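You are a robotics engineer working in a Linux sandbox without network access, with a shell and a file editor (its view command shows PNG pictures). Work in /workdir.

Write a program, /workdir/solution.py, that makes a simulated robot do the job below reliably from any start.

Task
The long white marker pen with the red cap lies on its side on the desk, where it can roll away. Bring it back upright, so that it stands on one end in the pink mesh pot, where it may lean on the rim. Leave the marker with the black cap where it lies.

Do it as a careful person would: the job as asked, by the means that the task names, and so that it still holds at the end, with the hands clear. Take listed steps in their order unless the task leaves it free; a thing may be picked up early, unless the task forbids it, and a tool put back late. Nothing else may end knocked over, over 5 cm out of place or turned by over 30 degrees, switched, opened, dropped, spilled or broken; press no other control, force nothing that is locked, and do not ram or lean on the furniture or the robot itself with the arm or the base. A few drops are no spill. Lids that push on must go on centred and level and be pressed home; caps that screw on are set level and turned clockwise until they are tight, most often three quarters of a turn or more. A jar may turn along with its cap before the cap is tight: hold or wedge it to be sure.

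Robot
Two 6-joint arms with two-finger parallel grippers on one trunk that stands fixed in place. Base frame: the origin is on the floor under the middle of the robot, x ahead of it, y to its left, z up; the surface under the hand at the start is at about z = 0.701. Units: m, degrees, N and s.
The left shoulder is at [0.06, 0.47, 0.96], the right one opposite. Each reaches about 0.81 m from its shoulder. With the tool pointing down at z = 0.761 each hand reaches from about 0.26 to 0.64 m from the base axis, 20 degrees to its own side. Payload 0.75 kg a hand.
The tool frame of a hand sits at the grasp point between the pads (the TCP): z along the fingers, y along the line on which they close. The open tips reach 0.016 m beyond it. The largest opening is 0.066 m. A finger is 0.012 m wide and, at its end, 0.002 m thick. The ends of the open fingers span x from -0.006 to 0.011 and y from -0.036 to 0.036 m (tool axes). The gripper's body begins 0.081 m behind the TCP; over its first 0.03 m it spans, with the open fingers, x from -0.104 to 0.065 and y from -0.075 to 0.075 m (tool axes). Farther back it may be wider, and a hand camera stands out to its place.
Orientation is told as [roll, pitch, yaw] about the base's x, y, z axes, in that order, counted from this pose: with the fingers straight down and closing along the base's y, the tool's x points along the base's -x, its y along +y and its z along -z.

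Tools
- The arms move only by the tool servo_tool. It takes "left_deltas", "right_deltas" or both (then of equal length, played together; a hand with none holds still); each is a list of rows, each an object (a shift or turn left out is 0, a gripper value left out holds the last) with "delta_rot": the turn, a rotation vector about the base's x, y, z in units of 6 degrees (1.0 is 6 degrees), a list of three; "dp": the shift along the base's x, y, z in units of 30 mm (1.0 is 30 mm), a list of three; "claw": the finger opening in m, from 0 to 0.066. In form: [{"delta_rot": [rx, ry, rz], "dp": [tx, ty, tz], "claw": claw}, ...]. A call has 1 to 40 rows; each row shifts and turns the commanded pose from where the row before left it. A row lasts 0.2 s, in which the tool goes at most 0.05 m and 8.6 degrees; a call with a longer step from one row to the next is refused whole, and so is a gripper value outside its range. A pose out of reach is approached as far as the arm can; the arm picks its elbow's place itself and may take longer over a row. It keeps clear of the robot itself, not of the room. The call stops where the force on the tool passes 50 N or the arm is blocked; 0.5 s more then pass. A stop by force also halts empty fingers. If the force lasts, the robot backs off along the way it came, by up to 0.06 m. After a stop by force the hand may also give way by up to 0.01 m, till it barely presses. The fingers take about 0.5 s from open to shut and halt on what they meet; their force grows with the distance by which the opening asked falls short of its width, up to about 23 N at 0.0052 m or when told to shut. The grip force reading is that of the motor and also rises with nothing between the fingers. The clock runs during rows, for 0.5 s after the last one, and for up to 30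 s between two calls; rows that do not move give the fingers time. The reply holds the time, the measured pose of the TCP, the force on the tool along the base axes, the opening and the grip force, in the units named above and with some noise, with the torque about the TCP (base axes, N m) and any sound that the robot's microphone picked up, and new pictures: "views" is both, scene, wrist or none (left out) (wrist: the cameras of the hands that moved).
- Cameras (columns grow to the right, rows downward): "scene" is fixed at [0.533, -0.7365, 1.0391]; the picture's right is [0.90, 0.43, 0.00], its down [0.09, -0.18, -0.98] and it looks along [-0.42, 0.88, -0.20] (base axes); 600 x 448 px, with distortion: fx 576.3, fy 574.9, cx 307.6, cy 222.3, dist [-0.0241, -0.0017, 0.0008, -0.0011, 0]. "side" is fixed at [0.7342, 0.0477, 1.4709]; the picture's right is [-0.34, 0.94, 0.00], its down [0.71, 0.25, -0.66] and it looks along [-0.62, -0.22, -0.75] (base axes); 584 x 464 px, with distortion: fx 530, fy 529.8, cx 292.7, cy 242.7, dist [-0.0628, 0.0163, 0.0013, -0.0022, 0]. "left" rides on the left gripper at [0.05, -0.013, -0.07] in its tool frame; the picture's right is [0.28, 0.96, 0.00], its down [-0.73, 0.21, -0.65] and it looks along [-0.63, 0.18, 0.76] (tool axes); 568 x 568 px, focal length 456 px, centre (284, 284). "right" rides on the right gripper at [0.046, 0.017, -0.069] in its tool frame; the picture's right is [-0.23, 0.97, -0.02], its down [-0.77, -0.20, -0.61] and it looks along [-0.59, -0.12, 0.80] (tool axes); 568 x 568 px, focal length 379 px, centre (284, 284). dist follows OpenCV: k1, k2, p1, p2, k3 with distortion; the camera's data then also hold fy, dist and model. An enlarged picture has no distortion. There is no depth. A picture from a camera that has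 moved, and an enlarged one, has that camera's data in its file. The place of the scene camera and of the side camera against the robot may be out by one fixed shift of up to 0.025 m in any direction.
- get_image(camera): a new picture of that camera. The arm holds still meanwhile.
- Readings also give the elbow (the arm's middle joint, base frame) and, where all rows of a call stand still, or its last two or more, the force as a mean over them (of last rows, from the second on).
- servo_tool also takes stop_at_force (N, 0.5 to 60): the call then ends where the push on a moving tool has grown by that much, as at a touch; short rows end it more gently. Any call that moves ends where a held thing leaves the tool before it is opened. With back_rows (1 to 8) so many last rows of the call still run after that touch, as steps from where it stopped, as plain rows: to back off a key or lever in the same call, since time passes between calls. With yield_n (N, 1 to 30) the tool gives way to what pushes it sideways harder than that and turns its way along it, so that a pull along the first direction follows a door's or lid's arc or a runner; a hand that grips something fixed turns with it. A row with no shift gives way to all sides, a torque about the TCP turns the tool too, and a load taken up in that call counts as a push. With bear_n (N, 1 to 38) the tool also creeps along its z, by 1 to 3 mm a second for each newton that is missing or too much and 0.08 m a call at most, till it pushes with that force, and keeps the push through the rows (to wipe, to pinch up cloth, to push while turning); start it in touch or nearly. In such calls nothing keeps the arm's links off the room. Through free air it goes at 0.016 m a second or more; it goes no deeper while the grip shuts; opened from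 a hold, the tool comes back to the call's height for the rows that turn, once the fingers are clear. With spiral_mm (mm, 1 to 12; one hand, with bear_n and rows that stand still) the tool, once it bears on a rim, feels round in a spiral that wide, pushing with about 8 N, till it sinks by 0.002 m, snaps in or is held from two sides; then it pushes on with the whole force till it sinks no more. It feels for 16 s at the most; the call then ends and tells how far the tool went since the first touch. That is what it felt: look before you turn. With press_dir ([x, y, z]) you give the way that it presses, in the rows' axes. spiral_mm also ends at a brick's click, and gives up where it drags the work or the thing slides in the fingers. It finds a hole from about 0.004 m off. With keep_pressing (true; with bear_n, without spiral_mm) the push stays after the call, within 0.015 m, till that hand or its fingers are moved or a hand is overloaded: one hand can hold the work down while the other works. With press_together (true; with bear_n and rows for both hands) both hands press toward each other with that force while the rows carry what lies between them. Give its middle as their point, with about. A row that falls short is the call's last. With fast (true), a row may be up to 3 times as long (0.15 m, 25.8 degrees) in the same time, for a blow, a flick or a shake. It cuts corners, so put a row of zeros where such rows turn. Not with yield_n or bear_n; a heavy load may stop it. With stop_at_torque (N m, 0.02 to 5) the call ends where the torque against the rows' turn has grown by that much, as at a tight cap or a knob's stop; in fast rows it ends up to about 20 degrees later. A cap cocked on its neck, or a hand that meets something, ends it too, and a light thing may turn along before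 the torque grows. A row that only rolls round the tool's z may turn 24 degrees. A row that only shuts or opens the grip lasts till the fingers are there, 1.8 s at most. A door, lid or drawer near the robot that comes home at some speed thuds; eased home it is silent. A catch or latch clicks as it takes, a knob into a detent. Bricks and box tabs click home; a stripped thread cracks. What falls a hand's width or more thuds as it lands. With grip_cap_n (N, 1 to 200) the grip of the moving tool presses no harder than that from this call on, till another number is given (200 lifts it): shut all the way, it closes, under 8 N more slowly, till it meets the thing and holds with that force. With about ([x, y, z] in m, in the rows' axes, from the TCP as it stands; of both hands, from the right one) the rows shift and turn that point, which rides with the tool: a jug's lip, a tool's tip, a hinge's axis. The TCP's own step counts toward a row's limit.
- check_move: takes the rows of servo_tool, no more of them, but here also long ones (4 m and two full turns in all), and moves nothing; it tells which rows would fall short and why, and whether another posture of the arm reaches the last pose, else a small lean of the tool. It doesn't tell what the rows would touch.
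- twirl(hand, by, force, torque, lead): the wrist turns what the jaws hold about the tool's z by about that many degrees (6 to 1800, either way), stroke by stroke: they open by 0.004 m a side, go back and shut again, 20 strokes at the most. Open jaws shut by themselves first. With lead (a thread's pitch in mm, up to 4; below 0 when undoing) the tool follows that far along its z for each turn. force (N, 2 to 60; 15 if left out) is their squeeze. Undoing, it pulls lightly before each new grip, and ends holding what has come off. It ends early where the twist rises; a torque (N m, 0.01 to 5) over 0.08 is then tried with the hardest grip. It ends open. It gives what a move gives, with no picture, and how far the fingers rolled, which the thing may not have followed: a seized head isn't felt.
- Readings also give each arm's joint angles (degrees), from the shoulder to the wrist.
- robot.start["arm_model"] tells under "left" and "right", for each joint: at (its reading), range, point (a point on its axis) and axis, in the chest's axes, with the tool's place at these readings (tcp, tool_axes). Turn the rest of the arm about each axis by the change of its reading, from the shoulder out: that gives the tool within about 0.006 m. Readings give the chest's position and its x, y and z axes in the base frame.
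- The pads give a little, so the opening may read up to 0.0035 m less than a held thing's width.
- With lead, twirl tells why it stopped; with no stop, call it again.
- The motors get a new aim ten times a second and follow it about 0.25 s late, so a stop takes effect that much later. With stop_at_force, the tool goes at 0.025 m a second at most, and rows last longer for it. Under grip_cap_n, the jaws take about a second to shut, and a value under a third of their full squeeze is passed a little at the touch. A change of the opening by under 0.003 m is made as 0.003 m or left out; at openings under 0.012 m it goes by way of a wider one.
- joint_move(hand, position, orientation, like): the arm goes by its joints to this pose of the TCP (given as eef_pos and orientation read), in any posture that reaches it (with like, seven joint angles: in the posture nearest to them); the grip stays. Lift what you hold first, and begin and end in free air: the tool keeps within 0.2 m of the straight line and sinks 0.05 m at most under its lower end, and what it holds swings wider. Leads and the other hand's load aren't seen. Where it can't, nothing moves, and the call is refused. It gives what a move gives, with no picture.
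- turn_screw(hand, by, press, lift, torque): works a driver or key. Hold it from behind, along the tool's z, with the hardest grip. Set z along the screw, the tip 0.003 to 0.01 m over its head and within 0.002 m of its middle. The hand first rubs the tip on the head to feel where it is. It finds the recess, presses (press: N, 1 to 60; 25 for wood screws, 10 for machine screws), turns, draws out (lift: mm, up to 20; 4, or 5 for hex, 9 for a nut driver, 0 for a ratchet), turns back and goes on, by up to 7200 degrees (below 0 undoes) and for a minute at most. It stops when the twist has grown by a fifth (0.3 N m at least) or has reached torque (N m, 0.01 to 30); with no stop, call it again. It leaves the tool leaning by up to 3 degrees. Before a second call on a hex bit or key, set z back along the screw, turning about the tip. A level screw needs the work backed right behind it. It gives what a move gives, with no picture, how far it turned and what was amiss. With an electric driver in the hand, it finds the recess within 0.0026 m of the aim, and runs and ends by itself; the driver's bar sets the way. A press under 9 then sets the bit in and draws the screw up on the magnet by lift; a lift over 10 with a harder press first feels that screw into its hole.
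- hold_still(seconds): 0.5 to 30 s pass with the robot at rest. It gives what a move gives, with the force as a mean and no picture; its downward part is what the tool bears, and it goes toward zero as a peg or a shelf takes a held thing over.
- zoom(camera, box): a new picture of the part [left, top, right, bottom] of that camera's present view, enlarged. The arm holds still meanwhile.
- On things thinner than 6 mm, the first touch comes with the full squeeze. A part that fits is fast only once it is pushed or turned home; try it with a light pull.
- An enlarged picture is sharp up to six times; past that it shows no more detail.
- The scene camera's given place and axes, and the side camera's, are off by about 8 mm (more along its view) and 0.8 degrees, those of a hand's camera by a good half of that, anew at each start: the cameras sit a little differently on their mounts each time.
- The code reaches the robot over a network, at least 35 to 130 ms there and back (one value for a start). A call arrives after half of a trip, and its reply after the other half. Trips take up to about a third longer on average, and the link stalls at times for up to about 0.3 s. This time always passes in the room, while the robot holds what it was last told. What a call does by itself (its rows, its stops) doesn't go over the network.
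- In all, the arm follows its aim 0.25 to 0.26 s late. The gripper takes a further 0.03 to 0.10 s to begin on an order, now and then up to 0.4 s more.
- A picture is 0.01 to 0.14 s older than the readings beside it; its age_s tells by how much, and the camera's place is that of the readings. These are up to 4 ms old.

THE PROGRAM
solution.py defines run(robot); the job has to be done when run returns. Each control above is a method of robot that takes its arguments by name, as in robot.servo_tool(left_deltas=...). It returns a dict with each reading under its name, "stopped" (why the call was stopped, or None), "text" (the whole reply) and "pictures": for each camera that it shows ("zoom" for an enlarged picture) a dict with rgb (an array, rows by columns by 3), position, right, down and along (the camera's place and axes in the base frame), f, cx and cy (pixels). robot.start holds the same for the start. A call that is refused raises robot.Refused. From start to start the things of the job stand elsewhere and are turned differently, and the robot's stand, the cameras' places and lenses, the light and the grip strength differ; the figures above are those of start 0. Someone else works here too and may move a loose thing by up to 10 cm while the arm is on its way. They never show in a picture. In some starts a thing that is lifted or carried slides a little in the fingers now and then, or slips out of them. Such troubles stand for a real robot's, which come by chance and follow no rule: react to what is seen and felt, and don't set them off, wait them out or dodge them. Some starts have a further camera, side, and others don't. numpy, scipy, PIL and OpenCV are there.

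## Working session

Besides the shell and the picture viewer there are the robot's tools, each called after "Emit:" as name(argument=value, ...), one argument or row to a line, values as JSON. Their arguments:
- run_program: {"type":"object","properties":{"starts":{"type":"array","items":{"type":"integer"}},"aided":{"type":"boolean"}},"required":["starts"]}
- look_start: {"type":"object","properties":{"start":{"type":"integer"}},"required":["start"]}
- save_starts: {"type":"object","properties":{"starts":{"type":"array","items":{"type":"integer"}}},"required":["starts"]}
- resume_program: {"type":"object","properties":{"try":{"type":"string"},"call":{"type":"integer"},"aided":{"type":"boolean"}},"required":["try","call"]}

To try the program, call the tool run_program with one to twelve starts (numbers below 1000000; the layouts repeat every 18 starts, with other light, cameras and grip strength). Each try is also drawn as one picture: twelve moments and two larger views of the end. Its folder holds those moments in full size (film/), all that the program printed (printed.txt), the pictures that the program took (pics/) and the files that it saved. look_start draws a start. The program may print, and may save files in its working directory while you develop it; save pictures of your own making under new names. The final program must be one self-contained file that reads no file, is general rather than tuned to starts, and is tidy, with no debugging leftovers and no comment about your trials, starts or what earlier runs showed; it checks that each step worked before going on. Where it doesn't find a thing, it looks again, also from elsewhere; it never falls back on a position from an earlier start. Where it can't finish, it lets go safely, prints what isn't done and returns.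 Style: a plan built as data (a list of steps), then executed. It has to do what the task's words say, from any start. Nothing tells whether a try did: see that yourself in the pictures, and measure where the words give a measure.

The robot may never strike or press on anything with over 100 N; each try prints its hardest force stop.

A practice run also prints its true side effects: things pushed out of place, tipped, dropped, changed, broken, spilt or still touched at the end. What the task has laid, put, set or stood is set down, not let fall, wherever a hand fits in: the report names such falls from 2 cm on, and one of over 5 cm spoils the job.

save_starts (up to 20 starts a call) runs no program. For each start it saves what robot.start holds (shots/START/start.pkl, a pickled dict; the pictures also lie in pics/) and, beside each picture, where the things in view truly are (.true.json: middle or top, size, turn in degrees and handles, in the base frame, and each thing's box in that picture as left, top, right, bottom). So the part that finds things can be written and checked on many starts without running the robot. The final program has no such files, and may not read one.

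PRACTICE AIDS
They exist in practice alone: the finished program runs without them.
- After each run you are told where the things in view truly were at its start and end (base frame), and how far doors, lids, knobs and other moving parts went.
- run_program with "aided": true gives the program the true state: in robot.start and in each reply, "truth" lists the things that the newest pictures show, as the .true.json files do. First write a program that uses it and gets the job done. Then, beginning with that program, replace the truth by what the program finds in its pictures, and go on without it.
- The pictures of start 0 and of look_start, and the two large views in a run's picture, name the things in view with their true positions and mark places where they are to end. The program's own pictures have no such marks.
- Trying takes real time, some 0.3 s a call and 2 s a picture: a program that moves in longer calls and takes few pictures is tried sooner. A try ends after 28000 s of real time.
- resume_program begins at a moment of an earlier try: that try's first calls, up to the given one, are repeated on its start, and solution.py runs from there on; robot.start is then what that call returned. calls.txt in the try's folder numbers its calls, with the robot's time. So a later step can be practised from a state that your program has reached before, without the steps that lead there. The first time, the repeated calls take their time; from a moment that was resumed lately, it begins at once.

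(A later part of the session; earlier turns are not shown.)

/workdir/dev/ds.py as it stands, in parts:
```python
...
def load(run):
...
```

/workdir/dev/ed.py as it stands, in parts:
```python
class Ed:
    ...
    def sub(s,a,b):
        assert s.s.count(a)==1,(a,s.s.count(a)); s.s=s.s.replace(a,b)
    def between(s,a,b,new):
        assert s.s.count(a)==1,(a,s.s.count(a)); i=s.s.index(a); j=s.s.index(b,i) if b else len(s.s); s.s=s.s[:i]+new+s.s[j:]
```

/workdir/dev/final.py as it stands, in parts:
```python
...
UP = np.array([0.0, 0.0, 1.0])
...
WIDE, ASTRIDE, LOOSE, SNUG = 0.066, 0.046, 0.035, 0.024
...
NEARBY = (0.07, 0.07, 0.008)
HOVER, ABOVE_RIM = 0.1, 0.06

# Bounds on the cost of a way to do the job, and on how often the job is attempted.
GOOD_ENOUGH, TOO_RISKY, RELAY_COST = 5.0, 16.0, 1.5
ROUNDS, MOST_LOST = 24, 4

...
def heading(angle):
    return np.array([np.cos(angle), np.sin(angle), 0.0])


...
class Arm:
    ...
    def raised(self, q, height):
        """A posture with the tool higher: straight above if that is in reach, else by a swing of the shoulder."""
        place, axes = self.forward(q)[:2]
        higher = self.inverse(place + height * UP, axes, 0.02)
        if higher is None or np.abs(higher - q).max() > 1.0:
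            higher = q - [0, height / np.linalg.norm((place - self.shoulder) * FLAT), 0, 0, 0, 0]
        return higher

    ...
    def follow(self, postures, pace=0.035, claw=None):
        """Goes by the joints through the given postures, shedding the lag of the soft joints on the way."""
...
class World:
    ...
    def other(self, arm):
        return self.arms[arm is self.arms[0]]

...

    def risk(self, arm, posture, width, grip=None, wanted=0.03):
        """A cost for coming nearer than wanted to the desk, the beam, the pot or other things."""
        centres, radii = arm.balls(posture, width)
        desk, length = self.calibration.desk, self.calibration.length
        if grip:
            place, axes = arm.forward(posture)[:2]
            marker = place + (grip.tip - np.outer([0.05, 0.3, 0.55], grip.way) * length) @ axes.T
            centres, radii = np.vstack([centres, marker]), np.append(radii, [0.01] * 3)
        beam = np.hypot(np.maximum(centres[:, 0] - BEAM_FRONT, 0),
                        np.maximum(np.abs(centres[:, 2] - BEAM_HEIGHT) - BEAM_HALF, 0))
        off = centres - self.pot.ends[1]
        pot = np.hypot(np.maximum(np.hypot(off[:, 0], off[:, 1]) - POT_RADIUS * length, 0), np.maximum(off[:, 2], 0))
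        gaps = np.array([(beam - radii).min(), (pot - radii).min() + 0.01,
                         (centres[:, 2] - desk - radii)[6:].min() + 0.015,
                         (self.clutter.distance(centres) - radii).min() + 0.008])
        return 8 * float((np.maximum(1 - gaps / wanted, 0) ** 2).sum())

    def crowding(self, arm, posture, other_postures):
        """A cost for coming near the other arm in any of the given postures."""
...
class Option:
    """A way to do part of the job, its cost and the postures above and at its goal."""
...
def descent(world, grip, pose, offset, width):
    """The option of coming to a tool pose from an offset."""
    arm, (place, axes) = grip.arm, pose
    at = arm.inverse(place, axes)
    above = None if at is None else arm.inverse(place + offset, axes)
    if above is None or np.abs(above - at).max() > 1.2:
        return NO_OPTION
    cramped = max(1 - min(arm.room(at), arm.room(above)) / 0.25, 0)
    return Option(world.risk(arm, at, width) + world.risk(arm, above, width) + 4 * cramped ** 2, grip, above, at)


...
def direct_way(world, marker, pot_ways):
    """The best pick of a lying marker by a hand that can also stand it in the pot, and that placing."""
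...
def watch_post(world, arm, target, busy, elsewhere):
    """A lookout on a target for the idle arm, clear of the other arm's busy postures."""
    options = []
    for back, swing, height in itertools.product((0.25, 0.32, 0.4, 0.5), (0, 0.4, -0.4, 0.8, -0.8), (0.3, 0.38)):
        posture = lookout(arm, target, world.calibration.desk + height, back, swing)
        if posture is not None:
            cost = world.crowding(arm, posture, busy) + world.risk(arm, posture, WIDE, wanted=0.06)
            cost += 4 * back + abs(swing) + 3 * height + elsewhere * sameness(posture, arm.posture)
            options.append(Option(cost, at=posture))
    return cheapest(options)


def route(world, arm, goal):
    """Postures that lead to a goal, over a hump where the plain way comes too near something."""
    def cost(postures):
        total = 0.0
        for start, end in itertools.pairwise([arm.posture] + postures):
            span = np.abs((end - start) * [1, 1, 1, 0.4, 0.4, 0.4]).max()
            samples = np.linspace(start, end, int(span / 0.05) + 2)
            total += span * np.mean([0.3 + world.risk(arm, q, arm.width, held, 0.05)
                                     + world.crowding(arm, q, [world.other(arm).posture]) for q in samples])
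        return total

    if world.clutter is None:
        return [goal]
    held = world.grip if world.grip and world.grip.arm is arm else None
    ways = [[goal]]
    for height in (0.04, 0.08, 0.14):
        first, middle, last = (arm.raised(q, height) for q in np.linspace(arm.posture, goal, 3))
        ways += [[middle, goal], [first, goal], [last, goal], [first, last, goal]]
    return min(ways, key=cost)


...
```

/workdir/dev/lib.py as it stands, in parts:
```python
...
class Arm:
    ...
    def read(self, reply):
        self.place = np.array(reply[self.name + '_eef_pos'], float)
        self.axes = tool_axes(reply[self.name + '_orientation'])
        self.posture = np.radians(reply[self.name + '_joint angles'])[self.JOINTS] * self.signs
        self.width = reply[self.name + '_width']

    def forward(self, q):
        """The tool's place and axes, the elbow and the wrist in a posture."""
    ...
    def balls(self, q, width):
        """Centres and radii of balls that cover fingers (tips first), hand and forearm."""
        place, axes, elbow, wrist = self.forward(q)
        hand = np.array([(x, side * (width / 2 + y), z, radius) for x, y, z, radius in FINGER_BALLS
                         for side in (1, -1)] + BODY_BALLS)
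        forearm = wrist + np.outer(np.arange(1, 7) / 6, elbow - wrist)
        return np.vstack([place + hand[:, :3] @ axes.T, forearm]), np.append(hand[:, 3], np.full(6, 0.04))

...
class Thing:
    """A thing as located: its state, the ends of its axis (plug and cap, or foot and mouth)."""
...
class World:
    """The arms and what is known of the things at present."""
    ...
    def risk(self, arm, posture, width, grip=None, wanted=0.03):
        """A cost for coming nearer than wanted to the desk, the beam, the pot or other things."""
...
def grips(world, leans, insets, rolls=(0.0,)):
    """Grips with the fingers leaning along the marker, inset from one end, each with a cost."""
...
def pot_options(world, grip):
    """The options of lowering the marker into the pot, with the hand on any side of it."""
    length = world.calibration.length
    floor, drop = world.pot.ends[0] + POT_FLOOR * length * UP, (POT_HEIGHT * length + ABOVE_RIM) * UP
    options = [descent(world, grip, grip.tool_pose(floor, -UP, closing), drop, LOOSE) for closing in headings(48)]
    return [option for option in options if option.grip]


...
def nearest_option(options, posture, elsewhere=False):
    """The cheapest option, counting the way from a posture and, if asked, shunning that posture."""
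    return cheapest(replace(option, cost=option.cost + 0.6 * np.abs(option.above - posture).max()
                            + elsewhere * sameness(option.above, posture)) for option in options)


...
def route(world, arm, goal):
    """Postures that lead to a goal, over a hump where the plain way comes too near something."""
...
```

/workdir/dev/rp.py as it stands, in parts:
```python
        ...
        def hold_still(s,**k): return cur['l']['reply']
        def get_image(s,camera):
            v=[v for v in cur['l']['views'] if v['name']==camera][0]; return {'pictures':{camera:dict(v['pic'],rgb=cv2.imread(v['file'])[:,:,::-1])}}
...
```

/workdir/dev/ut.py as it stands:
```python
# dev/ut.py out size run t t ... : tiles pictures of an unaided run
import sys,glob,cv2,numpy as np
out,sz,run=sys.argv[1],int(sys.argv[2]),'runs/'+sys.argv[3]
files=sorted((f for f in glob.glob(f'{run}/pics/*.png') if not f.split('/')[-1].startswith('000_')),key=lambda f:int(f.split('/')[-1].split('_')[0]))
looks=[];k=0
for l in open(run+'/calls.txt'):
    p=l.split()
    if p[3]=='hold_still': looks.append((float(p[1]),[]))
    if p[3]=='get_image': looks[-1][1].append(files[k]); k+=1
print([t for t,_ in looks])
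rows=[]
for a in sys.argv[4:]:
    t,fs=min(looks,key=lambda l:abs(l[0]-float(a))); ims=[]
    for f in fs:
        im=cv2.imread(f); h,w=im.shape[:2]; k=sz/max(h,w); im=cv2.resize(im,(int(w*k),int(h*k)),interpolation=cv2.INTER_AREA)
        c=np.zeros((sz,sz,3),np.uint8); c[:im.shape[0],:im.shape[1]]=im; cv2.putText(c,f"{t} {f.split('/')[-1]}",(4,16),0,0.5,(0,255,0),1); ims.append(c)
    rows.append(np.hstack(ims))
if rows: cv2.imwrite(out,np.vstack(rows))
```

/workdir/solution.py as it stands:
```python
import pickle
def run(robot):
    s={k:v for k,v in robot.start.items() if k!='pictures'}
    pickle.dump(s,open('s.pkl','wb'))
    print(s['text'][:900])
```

Emit:
resume_program(
  try="019_start218",
  call=66,
)

```text
start 218: the program ran to its end; ended at 68 s after 0 calls; force stops 0; side effects: felt is still touched; picture: runs/021_start218/film.png
truly, at the start (base frame, m): marker pen middle [0.338, 0.164, 0.715], turned -107.0 degrees; pen pot middle [0.383, -0.061, 0.756], turned 74.0 degrees; cream mount board blank middle [0.516, -0.156, 0.707], turned -53.0 degrees; marker pen middle [0.495, 0.108, 0.715], turned -86.0 degrees; glue stick middle [0.581, 0.311, 0.752], turned 34.0 degrees; plotter front door middle [0.67, 0.264, 0.809], turned to -0.0 degrees (shut 0.0, open 106.0); plotter start button middle [0.653, -0.055, 0.762], slid to -0.0 (shut 0.0, open 0.002); plotter unload button middle [0.674, -0.069, 0.781], slid to -0.0 (shut 0.0, open 0.002); plotter power button middle [0.675, -0.042, 0.781], slid to -0.0 (shut 0.0, open 0.002); red plotter pen middle [0.696, -0.13, 0.753], turned -98.0 degrees; blue plotter pen middle [0.692, -0.158, 0.753], turned -98.0 degrees; plotter top lid middle [0.769, 0.262, 0.867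], turned to -0.0 degrees (shut 0.0, open 100.0); craft plotter middle [0.741, 0.232, 0.791], turned -91.0 degrees; plotter pen stand middle [0.694, -0.144, 0.725], turned -98.0 degrees
truly, at the end (base frame, m): marker pen middle [0.329, 0.158, 0.753], turned -104.0 degrees; pen pot middle [0.383, -0.061, 0.756], turned 74.0 degrees; marker pen middle [0.495, 0.108, 0.715], turned -86.0 degrees; glue stick middle [0.581, 0.311, 0.752], turned 34.0 degrees; cream mount board blank middle [0.516, -0.156, 0.707], turned -53.0 degrees; plotter start button middle [0.653, -0.055, 0.762], slid to -0.0 (shut 0.0, open 0.002); plotter front door middle [0.67, 0.264, 0.809], turned to -0.0 degrees (shut 0.0, open 106.0); plotter power button middle [0.675, -0.042, 0.781], slid to -0.0 (shut 0.0, open 0.002); plotter unload button middle [0.674, -0.069, 0.781], slid to -0.0 (shut 0.0, open 0.002); craft plotter middle [0.741, 0.232, 0.791], turned -91.0 degrees; red plotter pen middle [0.696, -0.13, 0.753], turned -98.0 degrees
truly, parts that move: plotter front door turns from 0 (shut) to 106 (open) degrees: -0 at the start, -0 to -0 on the way, -0 at the end; plotter start button slides from 0 (shut) to 2 (open) mm: -0 at the start, -0 to -0 on the way, -0 at the end; plotter unload button slides from 0 (shut) to 2 (open) mm: -0 at the start, -0 to -0 on the way, -0 at the end; plotter power button slides from 0 (shut) to 2 (open) mm: -0 at the start, -0 to -0 on the way, -0 at the end; plotter top lid turns from 0 (shut) to 100 (open) degrees: -0 at the start, -0 to -0 on the way, -0 at the end
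t: 67.7
left_eef_pos: [0.2264, 0.2018, 1.0135]
left_orientation: [-0.8, -19.6, -58.4]
left_ft_force: [5.0, -3.6, 6.6]
left_mean force: [3.98, -3.72, 5.78]
left_wrist_torque: [0.24, 0.25, 0.0]
left_width: 0.066
left_gripper_force: 0.0
left_joint angles: [57.4, -19.7, 0.0, 121.4, 1.3, 58.8, -1.6]
left_elbow: [0.036, 0.5081, 1.263]
right_eef_pos: [0.3209, 0.1037, 0.7638]
right_orientation: [1.7, -28.7, 72.3]
right_ft_force: [7.4, 16.6, -9.7]
right_mean force: [8.38, 17.71, -9.98]
right_wrist_torque: [0.33, -0.13, -0.07]
right_width: 0.0173
right_gripper_force: 33.0
right_joint angles: [63.7, 53.6, 0.0, 66.7, 11.1, 32.1, -17.1]
right_elbow: [0.1831, -0.222, 1.09]
chest position: [0.0, 0.0, 0.96]
chest axes: [[1.0, 0.0, 0.0], [0.0, 1.0, 0.0], [0.0, 0.0, 1.0]]
```

Emit:
resume_program(
  try="019_start218",
  call=71,
)

```text
start 218: the program ran to its end; ended at 74 s after 0 calls; force stops 0; side effects: felt is still touched; picture: runs/022_start218/film.png
truly, at the start (base frame, m): marker pen middle [0.338, 0.164, 0.715], turned -107.0 degrees; pen pot middle [0.383, -0.061, 0.756], turned 74.0 degrees; cream mount board blank middle [0.516, -0.156, 0.707], turned -53.0 degrees; marker pen middle [0.495, 0.108, 0.715], turned -86.0 degrees; glue stick middle [0.581, 0.311, 0.752], turned 34.0 degrees; plotter front door middle [0.67, 0.264, 0.809], turned to -0.0 degrees (shut 0.0, open 106.0); plotter start button middle [0.653, -0.055, 0.762], slid to -0.0 (shut 0.0, open 0.002); plotter unload button middle [0.674, -0.069, 0.781], slid to -0.0 (shut 0.0, open 0.002); plotter power button middle [0.675, -0.042, 0.781], slid to -0.0 (shut 0.0, open 0.002); red plotter pen middle [0.696, -0.13, 0.753], turned -98.0 degrees; blue plotter pen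 middle [0.692, -0.158, 0.753], turned -98.0 degrees; plotter top lid middle [0.769, 0.262, 0.867], turned to -0.0 degrees (shut 0.0, open 100.0); craft plotter middle [0.741, 0.232, 0.791], turned -91.0 degrees; plotter pen stand middle [0.694, -0.144, 0.725], turned -98.0 degrees
truly, at the end (base frame, m): marker pen middle [0.394, -0.071, 0.92], turned 107.0 degrees; pen pot middle [0.394, -0.08, 0.756], turned 59.0 degrees; cream mount board blank middle [0.516, -0.156, 0.707], turned -53.0 degrees; marker pen middle [0.495, 0.108, 0.715], turned -86.0 degrees; plotter start button middle [0.653, -0.055, 0.762], slid to -0.0 (shut 0.0, open 0.002); plotter unload button middle [0.674, -0.069, 0.781], slid to -0.0 (shut 0.0, open 0.002); plotter power button middle [0.675, -0.042, 0.781], slid to -0.0 (shut 0.0, open 0.002); red plotter pen middle [0.696, -0.13, 0.753], turned -98.0 degrees; blue plotter pen middle [0.692, -0.158, 0.753], turned -98.0 degrees; plotter pen stand middle [0.694, -0.144, 0.725], turned -98.0 degrees; blue mount board blank middle [0.568, -0.34, 0.707], turned -85.0 degrees
truly, parts that move: plotter front door turns from 0 (shut) to 106 (open) degrees: -0 at the start, -0 to -0 on the way, -0 at the end; plotter start button slides from 0 (shut) to 2 (open) mm: -0 at the start, -0 to -0 on the way, -0 at the end; plotter unload button slides from 0 (shut) to 2 (open) mm: -0 at the start, -0 to -0 on the way, -0 at the end; plotter power button slides from 0 (shut) to 2 (open) mm: -0 at the start, -0 to -0 on the way, -0 at the end; plotter top lid turns from 0 (shut) to 100 (open) degrees: -0 at the start, -0 to -0 on the way, -0 at the end
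t: 73.9
left_eef_pos: [0.2264, 0.2018, 1.0135]
left_orientation: [-0.8, -19.6, -58.4]
left_ft_force: [5.0, -3.6, 6.5]
left_wrist_torque: [0.23, 0.25, -0.06]
left_width: 0.066
left_gripper_force: 0.0
left_joint angles: [57.4, -19.7, 0.0, 121.4, 1.3, 58.8, -1.6]
left_elbow: [0.036, 0.5081, 1.263]
right_eef_pos: [0.3857, -0.0634, 0.9708]
right_orientation: [6.5, 59.3, 147.1]
right_ft_force: [5.2, 10.0, -7.1]
right_wrist_torque: [0.26, 0.08, 0.27]
right_width: 0.017
right_gripper_force: 32.9
right_joint angles: [69.4, 46.3, 0.0, 53.7, -55.9, 101.6, -74.8]
right_elbow: [0.151, -0.2278, 1.124]
right joints allow a turn about the tool's z of: [250.0, -100.0]
chest position: [0.0, 0.0, 0.96]
chest axes: [[1.0, 0.0, 0.0], [0.0, 1.0, 0.0], [0.0, 0.0, 1.0]]
```

```bash
cd /workdir && cat > dev/t9.py <<'E'
import sys,pickle,types,numpy as np
sys.path.insert(0,'dev'); import lib as S
np.set_printoptions(precision=3,suppress=True,linewidth=200)
st=pickle.load(open('runs/020_start218/log.pkl','rb'))[0][2]
a=pickle.load(open('runs/021_start218/s.pkl','rb')); b=pickle.load(open('runs/022_start218/s.pkl','rb'))
w=S.World(types.SimpleNamespace(start=st))
arm=w.arms[1]; arm.read(b); goal=arm.posture
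for x in w.arms: x.read(a)
w.calibration.mean[:2]=0.707,0.135
w.pot=S.Thing('standing',np.array([[0.383,-0.061,0.707],[0.383,-0.061,0.805]]))
w.clutter=types.SimpleNamespace(distance=lambda p:np.ones(len(p)))
g=[c.grip for c in S.grips(w,(0.52,),(0.021,)) if c.grip.arm is arm and c.grip.end==1 and c.grip.way[0]<0][0]
w.grip=g; print(g.tip,g.way)
pl=S.nearest_option(S.pot_options(w,g),arm.posture); print(np.degrees(pl.above),np.degrees(goal))
r=S.route(w,arm,pl.above); print([np.degrees(q).round() for q in r])
for s,e in zip([arm.posture]+r,r):
  for q in np.linspace(s,e,12):
    c,rad=arm.balls(q,arm.width); p,A=arm.forward(q)[:2]
    m=p+(g.tip-np.outer([0,0.3,0.55],g.way)*0.135)@A.T; c=np.vstack([c,m]); rad=np.append(rad,[0.008]*3)
    off=c-w.pot.ends[1]; d=np.hypot(np.maximum(np.hypot(off[:,0],off[:,1])-0.04,0),np.maximum(off[:,2],0))-rad
    print(p,'tip',m[0],'gap',d.min().round(3),d.argmin(),c[d.argmin()],round(w.risk(arm,q,arm.width,g,0.05),2))
E
python3 dev/t9.py
```

```text
[-0.096  0.     0.067] [-0.868  0.     0.497]
[ 71.889  39.032  64.397 -58.283  93.354 -72.445] [ 69.4  46.3  53.7 -55.9 101.6 -74.8]
[array([ 72.,  37.,  60., -59.,  97., -78.]), array([ 72.,  39.,  64., -58.,  93., -72.])]
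[0.321 0.103 0.763] tip [0.354 0.215 0.751] gap 0.038 11 [0.358 0.031 0.827] 0.02
[0.318 0.093 0.773] tip [0.334 0.207 0.75 ] gap 0.045 15 [0.317 0.014 0.822] 0.01
[0.319 0.08  0.785] tip [0.32  0.192 0.75 ] gap 0.045 15 [0.324 0.008 0.842] 0.0
[0.323 0.066 0.799] tip [0.312 0.173 0.75 ] gap 0.056 15 [0.332 0.003 0.865] 0.0
[0.329 0.052 0.816] tip [0.311 0.149 0.753] gap 0.071 14 [ 0.317 -0.01   0.883] 0.0
[0.338 0.037 0.837] tip [0.315 0.123 0.76 ] gap 0.059 0 [0.332 0.03  0.826] 0.0
[0.347 0.022 0.861] tip [0.324 0.094 0.771] gap 0.055 0 [0.343 0.012 0.85 ] 0.0
[0.356 0.006 0.888] tip [0.336 0.064 0.788] gap 0.058 29 [0.354 0.024 0.848] 0.0
[ 0.365 -0.009  0.919] tip [0.35  0.033 0.81 ] gap 0.051 28 [0.358 0.016 0.847] 0.0
[ 0.371 -0.025  0.953] tip [0.363 0.001 0.839] gap 0.034 27 [0.363 0.001 0.839] 0.04
[ 0.374 -0.04   0.989] tip [ 0.375 -0.03   0.872] gap 0.059 27 [ 0.375 -0.03   0.872] 0.0
[ 0.374 -0.056  1.027] tip [ 0.383 -0.061  0.909] gap 0.096 27 [ 0.383 -0.061  0.909] 0.0
[ 0.374 -0.056  1.027] tip [ 0.383 -0.061  0.909] gap 0.096 27 [ 0.383 -0.061  0.909] 0.0
[ 0.374 -0.056  1.023] tip [ 0.383 -0.061  0.906] gap 0.093 27 [ 0.383 -0.061  0.906] 0.0
[ 0.374 -0.056  1.019] tip [ 0.383 -0.061  0.902] gap 0.089 27 [ 0.383 -0.061  0.902] 0.0
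[ 0.374 -0.055  1.016] tip [ 0.383 -0.061  0.899] gap 0.086 27 [ 0.383 -0.061  0.899] 0.0
[ 0.374 -0.055  1.012] tip [ 0.383 -0.061  0.895] gap 0.082 27 [ 0.383 -0.061  0.895] 0.0
[ 0.374 -0.055  1.008] tip [ 0.383 -0.061  0.891] gap 0.078 27 [ 0.383 -0.061  0.891] 0.0
[ 0.374 -0.055  1.005] tip [ 0.383 -0.061  0.888] gap 0.075 27 [ 0.383 -0.061  0.888] 0.0
[ 0.374 -0.055  1.001] tip [ 0.383 -0.061  0.884] gap 0.071 27 [ 0.383 -0.061  0.884] 0.0
[ 0.374 -0.055  0.997] tip [ 0.383 -0.061  0.88 ] gap 0.067 27 [ 0.383 -0.061  0.88 ] 0.0
[ 0.374 -0.056  0.994] tip [ 0.383 -0.061  0.877] gap 0.064 27 [ 0.383 -0.061  0.877] 0.0
[ 0.374 -0.056  0.99 ] tip [ 0.383 -0.061  0.873] gap 0.06 27 [ 0.383 -0.061  0.873] 0.0
[ 0.374 -0.056  0.987] tip [ 0.383 -0.061  0.869] gap 0.056 27 [ 0.383 -0.061  0.869] 0.0
```

View /workdir/runs/022_start218/film.png

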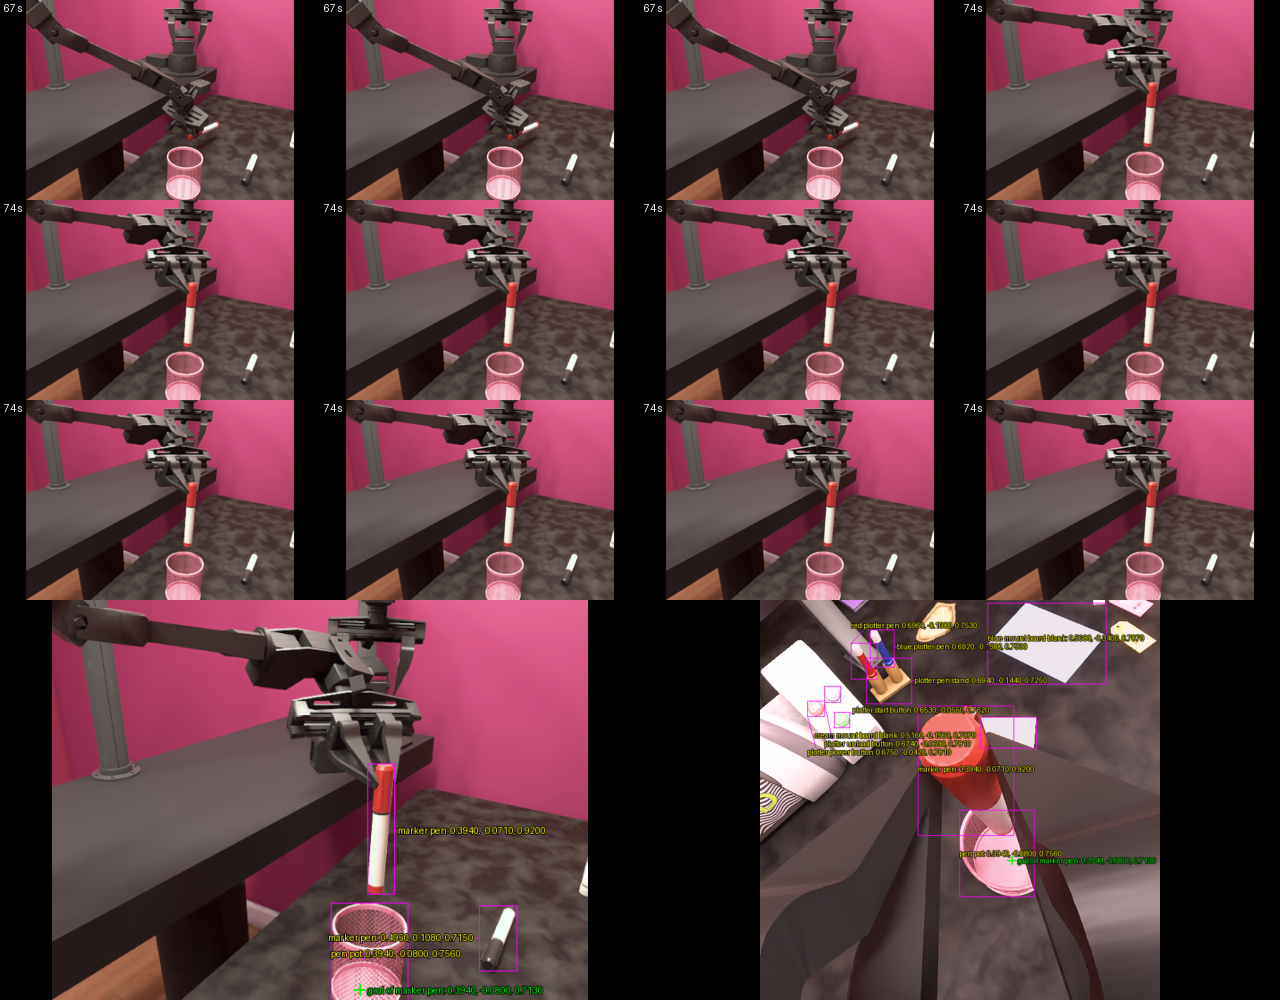

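```bash
cd /workdir && python3 - <<'E'
import pickle
st=pickle.load(open('runs/020_start218/log.pkl','rb'))[0][2]
a=pickle.load(open('runs/021_start218/s.pkl','rb'))
print(a.keys())
src=open('dev/final.py').read()
src+='''
def run(robot):
    import types
    np.set_printoptions(precision=3,suppress=True,linewidth=200)
    class R:
        start=dict(robot.start, arm_model=%r, pictures={'scene':0,'side':0})
        Refused=robot.Refused
        def __getattr__(s,n): return getattr(robot,n)
    r=R(); r.start.update({k:v for k,v in robot.hold_still(seconds=0.5).items() if k!='pictures'})
    w=World(r); arm=w.arms[1]
    poses=[]
    play=arm.play
    arm.play=lambda p,claw=None: poses.extend(p)
    arm.aim=arm.place+0.012*UP,arm.axes
    arm.follow([np.radians([72,37,60,-59,97,-78.]),np.radians([71.9,39,64.4,-58.3,93.4,-72.4])],0.028)
    print(len(poses))
    cuts=[0,8,10,11,12,13,14,15,len(poses)]
    for i,j in zip(cuts,cuts[1:]):
        play(poses[i:j])
        t=robot.get_image(camera='scene')['truth']; robot.get_image(camera='side')
        tip=np.array([-0.096,0,0.067])
        print(j,'aim tip',arm.aim[0]+arm.aim[1]@tip,'read',arm.place+arm.axes@tip,[(x['centre'],x['foot_top_z']) for x in t[:2]])
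''' % st['arm_model']
open('solution.py','w').write(src)
E
```

```text
dict_keys(['stopped', 'text', 't', 'left_eef_pos', 'left_orientation', 'left_ft_force', 'left_mean force', 'left_wrist_torque', 'left_width', 'left_gripper_force', 'left_joint angles', 'left_elbow', 'right_eef_pos', 'right_orientation', 'right_ft_force', 'right_mean force', 'right_wrist_torque', 'right_width', 'right_gripper_force', 'right_joint angles', 'right_elbow', 'chest position', 'chest axes', 'arm_model'])
```

Emit:
resume_program(
  try="019_start218",
  call=66,
  aided=true,
)

```text
start 218: the program ran to its end; ended at 80 s after 25 calls; force stops 0; side effects: felt is still touched; picture: runs/023_start218/film.png
truly, at the start (base frame, m): marker pen middle [0.338, 0.164, 0.715], turned -107.0 degrees; pen pot middle [0.383, -0.061, 0.756], turned 74.0 degrees; cream mount board blank middle [0.516, -0.156, 0.707], turned -53.0 degrees; marker pen middle [0.495, 0.108, 0.715], turned -86.0 degrees; glue stick middle [0.581, 0.311, 0.752], turned 34.0 degrees; plotter front door middle [0.67, 0.264, 0.809], turned to -0.0 degrees (shut 0.0, open 106.0); plotter start button middle [0.653, -0.055, 0.762], slid to -0.0 (shut 0.0, open 0.002); plotter unload button middle [0.674, -0.069, 0.781], slid to -0.0 (shut 0.0, open 0.002); plotter power button middle [0.675, -0.042, 0.781], slid to -0.0 (shut 0.0, open 0.002); red plotter pen middle [0.696, -0.13, 0.753], turned -98.0 degrees; blue plotter pen middle [0.692, -0.158, 0.753], turned -98.0 degrees; plotter top lid middle [0.769, 0.262, 0.867], turned to -0.0 degrees (shut 0.0, open 100.0); craft plotter middle [0.741, 0.232, 0.791], turned -91.0 degrees; plotter pen stand middle [0.694, -0.144, 0.725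], turned -98.0 degrees
truly, at the end (base frame, m): marker pen middle [0.382, -0.047, 0.944], turned 46.0 degrees; pen pot middle [0.383, -0.061, 0.756], turned 74.0 degrees; marker pen middle [0.495, 0.108, 0.715], turned -86.0 degrees; cream mount board blank middle [0.516, -0.156, 0.707], turned -53.0 degrees; plotter start button middle [0.653, -0.055, 0.762], slid to -0.0 (shut 0.0, open 0.002); plotter power button middle [0.675, -0.042, 0.781], slid to -0.0 (shut 0.0, open 0.002); plotter unload button middle [0.674, -0.069, 0.781], slid to -0.0 (shut 0.0, open 0.002); red plotter pen middle [0.696, -0.13, 0.753], turned -98.0 degrees; blue plotter pen middle [0.692, -0.158, 0.753], turned -98.0 degrees; plotter pen stand middle [0.694, -0.144, 0.725], turned -98.0 degrees
truly, parts that move: plotter front door turns from 0 (shut) to 106 (open) degrees: -0 at the start, -0 to -0 on the way, -0 at the end; plotter start button slides from 0 (shut) to 2 (open) mm: -0 at the start, -0 to -0 on the way, -0 at the end; plotter unload button slides from 0 (shut) to 2 (open) mm: -0 at the start, -0 to -0 on the way, -0 at the end; plotter power button slides from 0 (shut) to 2 (open) mm: -0 at the start, -0 to -0 on the way, -0 at the end; plotter top lid turns from 0 (shut) to 100 (open) degrees: -0 at the start, -0 to -0 on the way, -0 at the end
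22
8 aim tip [0.311 0.138 0.763] read [0.309 0.136 0.751] [([0.32, 0.087, 0.784], [0.736, 0.831]), ([0.383, -0.061, 0.756], [0.706, 0.806])]
10 aim tip [0.318 0.107 0.772] read [0.316 0.106 0.76 ] [([0.331, 0.064, 0.802], [0.747, 0.856]), ([0.383, -0.061, 0.756], [0.706, 0.806])]
11 aim tip [0.324 0.091 0.779] read [0.32  0.091 0.767] [([0.336, 0.053, 0.814], [0.755, 0.872]), ([0.383, -0.061, 0.756], [0.706, 0.806])]
12 aim tip [0.33  0.074 0.787] read [0.327 0.075 0.776] [([0.343, 0.042, 0.826], [0.764, 0.887]), ([0.383, -0.061, 0.756], [0.706, 0.806])]
13 aim tip [0.338 0.057 0.797] read [0.334 0.06  0.786] [([0.35, 0.031, 0.84], [0.776, 0.904]), ([0.383, -0.061, 0.756], [0.706, 0.806])]
14 aim tip [0.345 0.04  0.809] read [0.341 0.045 0.8  ] [([0.356, 0.021, 0.858], [0.791, 0.924]), ([0.383, -0.061, 0.756], [0.706, 0.806])]
15 aim tip [0.353 0.023 0.822] read [0.349 0.026 0.811] [([0.362, 0.008, 0.871], [0.803, 0.939]), ([0.383, -0.061, 0.756], [0.706, 0.806])]
22 aim tip [ 0.383 -0.061  0.87 ] read [ 0.381 -0.052  0.878] [([0.382, -0.047, 0.944], [0.875, 1.014]), ([0.383, -0.061, 0.756], [0.706, 0.806])]
```

```bash
cd /workdir && cat >> dev/t9.py <<'E'
print('-----')
def gap(r,g):
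    out=1
    for s,e in zip([arm.posture]+r,r):
      for q in np.linspace(s,e,60):
        c,rad=arm.balls(q,arm.width); p,A=arm.forward(q)[:2]
        m=p+(g.tip-np.outer(np.linspace(0,0.6,8),g.way)*0.135)@A.T; c=np.vstack([c,m]); rad=np.append(rad,[0.008]*8)
        off=c-w.pot.ends[1]; d=np.hypot(np.maximum(np.hypot(off[:,0],off[:,1])-0.04,0),np.maximum(off[:,2],0))-rad
        out=min(out,d.min())
    return out
for o in sorted(S.pot_options(w,g),key=lambda o:np.abs(o.above-goal).max())[:4]:
    r=S.route(w,arm,o.above); print(np.degrees(o.above).round(),[np.degrees(q).round() for q in r],'gap',round(gap(r,g),3),'plain',round(gap([o.above],g),3))
E
python3 dev/t9.py | sed -n '/-----/,$p'; python3 dev/ut.py dev/m1.png 420 019_start218 67.7 75.1
```

```text
-----
[ 71.  45.  54. -57. 102. -73.] [array([ 67.,  46.,  58., -22.,  72., -47.]), array([ 71.,  45.,  54., -57., 102., -73.])] gap 0.014 plain 0.006
[ 72.  39.  64. -58.  93. -72.] [array([ 72.,  37.,  60., -59.,  97., -78.]), array([ 72.,  39.,  64., -58.,  93., -72.])] gap 0.034 plain 0.007
[ 70.  52.  41. -57. 110. -75.] [array([ 67.,  50.,  51., -22.,  76., -48.]), array([ 70.,  52.,  41., -57., 110., -75.])] gap 0.015 plain 0.006
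[ 72.  34.  73. -60.  85. -73.] [array([ 72.,  32.,  69., -60.,  89., -78.]), array([ 72.,  34.,  73., -60.,  85., -73.])] gap 0.036 plain 0.008
[5.5, 15.6, 20.3, 30.1, 41.4, 51.2, 56.4, 67.7, 75.1, 79.1, 83.3, 87.2, 98.1, 110.2]
```

View /workdir/dev/m1.png

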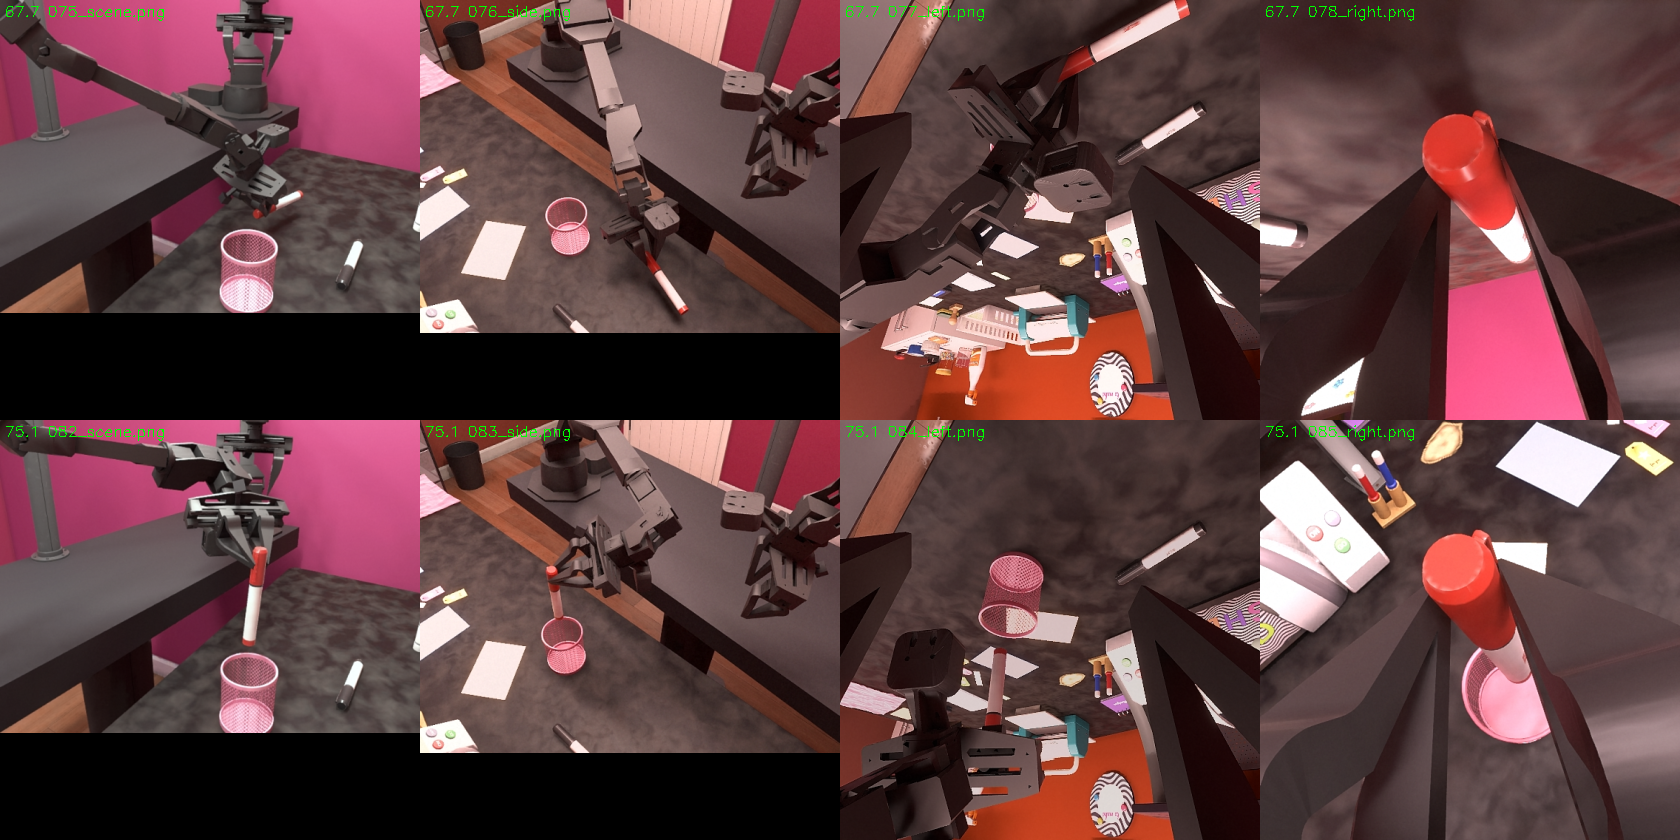

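```bash
cd /workdir && cp dev/final.py solution.py && cp dev/final.py dev/v4.py && grep -n "risk(" src/*.py && python3 - <<'E'
import sys; sys.path.insert(0,'dev')
from ed import Ed
with Ed('src/d_belief.py') as e:
    e.sub('''    def risk(self, arm, posture, width, grip=None, wanted=0.03):
        """A cost for coming nearer than wanted to the desk, the beam, the pot or other things."""
''','''    def risks(self, arm, posture, width, wanted, grip=None):
        """The costs for coming nearer than wanted to the beam, the pot, the desk and other things."""
''')
    e.sub("        return 8 * float((np.maximum(1 - gaps / wanted, 0) ** 2).sum())\n","        return 8 * np.maximum(1 - gaps / wanted, 0) ** 2\n")
with Ed('src/e_plan.py') as e:
    e.sub('''    return Option(world.risk(arm, at, width) + world.risk(arm, above, width) + 4 * cramped ** 2, grip, above, at)
''','''    risk = sum(world.risks(arm, posture, width, WORKING_GAP).sum() for posture in (at, above))
    return Option(risk + 4 * cramped ** 2, grip, above, at)
''')
    e.sub("world.risk(arm, posture, WIDE, wanted=0.06)","world.risks(arm, posture, WIDE, PASSING_GAP).sum()")
    e.between('''    def cost(postures):
        total = 0.0''','''    if world.clutter is None:''','''    def cost(postures):
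        total, worst = 0.0, 0.0
        for start, end in itertools.pairwise([arm.posture] + postures):
            span = np.abs((end - start) * [1, 1, 1, 0.4, 0.4, 0.4]).max()
            risks = np.array([[*world.risks(arm, q, arm.width, PASSING_GAP, held),
                               world.crowding(arm, q, [world.other(arm).posture])]
                              for q in np.linspace(start, end, int(span / 0.03) + 2)])
            total, worst = total + span * (0.3 + risks.mean(0).sum()), np.maximum(worst, risks.max(0))
        return total + worst.sum()

''')
with Ed('src/a_head.py') as e:
    e.sub('''HOVER, ABOVE_RIM = 0.1, 0.06
''','''HOVER, ABOVE_RIM = 0.1, 0.06

# Gaps wanted around an arm where it works, and where it passes by and trails its command.
WORKING_GAP, PASSING_GAP = 0.03, 0.06
''')
E
cat src/*.py > dev/new.py
cat > dev/t10.py <<'E'
import sys,pickle,types,glob,json,time,numpy as np
sys.path.insert(0,'dev'); import v4, new
from multiprocessing import Pool
np.set_printoptions(precision=1,suppress=True,linewidth=200)
st=pickle.load(open('runs/020_start218/log.pkl','rb'))[0][2]
def measure(w,arm,r,g):
    out=[];z=[];ln=0;last=None;beam=[]
    for s,e in zip([arm.posture]+r,r):
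      for q in np.linspace(s,e,50):
        c,rad=arm.balls(q,arm.width); p,A=arm.forward(q)[:2]
        if g: m=p+(g.tip-np.outer(np.linspace(0,0.6,8),g.way)*0.135)@A.T; c=np.vstack([c,m]); rad=np.append(rad,[0.008]*8); z.append(m[:,2].min()-0.707)
        else: z.append(p[2]-0.707)
        off=c-w.pot.ends[1]; out.append((np.hypot(np.maximum(np.hypot(off[:,0],off[:,1])-0.04,0),np.maximum(off[:,2],0))-rad).min())
        beam.append((np.hypot(np.maximum(c[:,0]-0.18,0),np.maximum(np.abs(c[:,2]-0.803)-0.03,0))-rad).min())
        if last is not None: ln+=np.linalg.norm(p-last)
        last=p
    return np.array([min(out),out[0],min(beam),min(beam[0],beam[-1]),min(z),max(z),ln])*1000
def case(seed):
    rng=np.random.default_rng(seed)
    while 1:
        pot=np.array([rng.uniform(.33,.47),rng.uniform(-.16,.05),.707]); m=np.array([rng.uniform(.28,.47),rng.uniform(-.05,.25),.715])
        if np.linalg.norm(pot-m)>0.13: break
    ax=v4.heading(rng.uniform(0,7)); res=[]
    for S in (v4,new):
        w=S.World(types.SimpleNamespace(start=st)); w.calibration.mean[:2]=0.707,0.135
        w.pot=S.Thing('standing',np.array([pot,pot+0.098*S.UP])); w.marker=S.Thing('lying',m+np.outer([-.5,.5],ax)*.135)
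        w.clutter=types.SimpleNamespace(distance=lambda p:np.ones(len(p)))
        pw=[(c,S.pot_options(w,c.grip)) for c in S.grips(w,(0.52,0.35),(0.021,))]; pick,goal=S.direct_way(w,w.marker,[x for x in pw if x[1]])
        if pick.cost>6: return None
        arm=pick.grip.arm; o=w.other(arm)
        o.posture=S.watch_post(w,o,w.pot.ends[1],[pick.at,*np.linspace(pick.above,goal.above,5),goal.at],False).at
        arm.posture=arm.raised(pick.at,0.048); arm.width=0.017; w.grip=pick.grip
        pl=S.nearest_option(S.pot_options(w,w.grip),arm.posture); t=time.process_time(); r=S.route(w,arm,pl.above); t=time.process_time()-t
        res.append(np.append(measure(w,arm,r,w.grip),[len(r),t*1000]))
    return res
if __name__=='__main__':
    R=np.array([r for r in Pool().map(case,range(240)) if r]); print(len(R))
    print('pot gap, at start, beam gap, at ends, zmin, zmax, length, legs, cpu')
    for i in (0,1):
        for p in (0,3,10,25,50,90,100): print(i,p,np.percentile(R[:,i],p,axis=0))
    print(R[np.argsort(R[:,1,0])[:12],1]); print('under 25mm', (R[:,:,0]<25).mean(0)*100)
E
nproc; time OMP_NUM_THREADS=1 python3 dev/t10.py
```

```text
src/d_belief.py:227:    def risk(self, arm, posture, width, grip=None, wanted=0.03):
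src/e_plan.py:77:    return Option(world.risk(arm, at, width) + world.risk(arm, above, width) + 4 * cramped ** 2, grip, above, at)
src/e_plan.py:167:            cost = world.crowding(arm, posture, busy) + world.risk(arm, posture, WIDE, wanted=0.06)
src/e_plan.py:180:            total += span * np.mean([0.3 + world.risk(arm, q, arm.width, held, 0.05)
2
198
pot gap, at start, beam gap, at ends, zmin, zmax, length, legs, cpu
0 0 [ 10.8  10.8  21.9  21.9  37.8 162.5 254.3   1.   43.4]
0 3 [ 21.8  25.9  34.6  34.6  44.3 162.5 279.    2.   46.9]
0 10 [ 25.5  36.6  42.5  43.1  47.8 162.5 296.7   2.   48.9]
0 25 [ 30.8  61.7  61.   63.5  54.3 162.5 315.    2.   52.6]
0 50 [ 36.7 100.2  94.7  95.8  56.  162.5 350.1   2.   58.5]
0 90 [ 47.5 215.9 146.3 147.   56.  192.3 442.6   2.   81.2]
0 100 [ 56.5 298.8 181.3 181.3  56.  302.5 577.    3.  107.1]
1 0 [ 10.8  10.8  21.9  21.9  52.1 162.5 264.2   2.   64.8]
1 3 [ 24.4  25.9  34.6  34.6  54.6 162.5 285.2   2.   71. ]
1 10 [ 34.5  36.6  42.5  43.1  56.  162.5 306.7   2.   76. ]
1 25 [ 41.8  61.7  61.5  63.5  56.  164.8 338.8   2.   79.9]
1 50 [ 47.7 100.2  94.7  95.8  56.  170.6 378.9   2.   90.1]
1 90 [ 56.5 215.9 146.3 147.   56.  242.5 503.8   2.  127.6]
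1 100 [ 56.5 298.8 181.3 181.3  56.  303.4 606.5   3.  168.6]
[[ 10.8  10.8  42.5  42.5  56.  162.5 327.1   2.   84.7]
 [ 10.8  15.6  75.2  75.2  56.  162.5 303.6   2.  140.8]
 [ 11.7  11.7  60.   68.5  56.  170.2 279.8   2.   82. ]
 [ 16.7  17.6  46.3  47.6  56.  162.5 264.2   2.   79.5]
 [ 19.7  19.7 108.1 108.1  56.  183.  311.2   2.   79.8]
 [ 23.2  27.4 121.8 123.6  56.  162.5 270.5   2.   80.8]
 [ 24.5  24.5 153.7 153.7  56.  174.7 311.4   2.   82. ]
 [ 24.8  26.6  23.9  23.9  56.  162.5 311.3   2.   98.5]
 [ 24.8  28.7  37.7  38.2  56.  196.  325.3   2.   77.3]
 [ 25.4  56.   86.5  86.5  56.  167.8 289.6   2.   91.7]
 [ 26.1  26.1  41.1  55.1  56.  164.8 285.4   2.   89.2]
 [ 26.1  26.1  51.   51.1  56.  169.8 301.7   2.   84.8]]
under 25mm [9.1 4.5]
real	0m47.038s
user	1m31.899s
sys	0m0.089s
```

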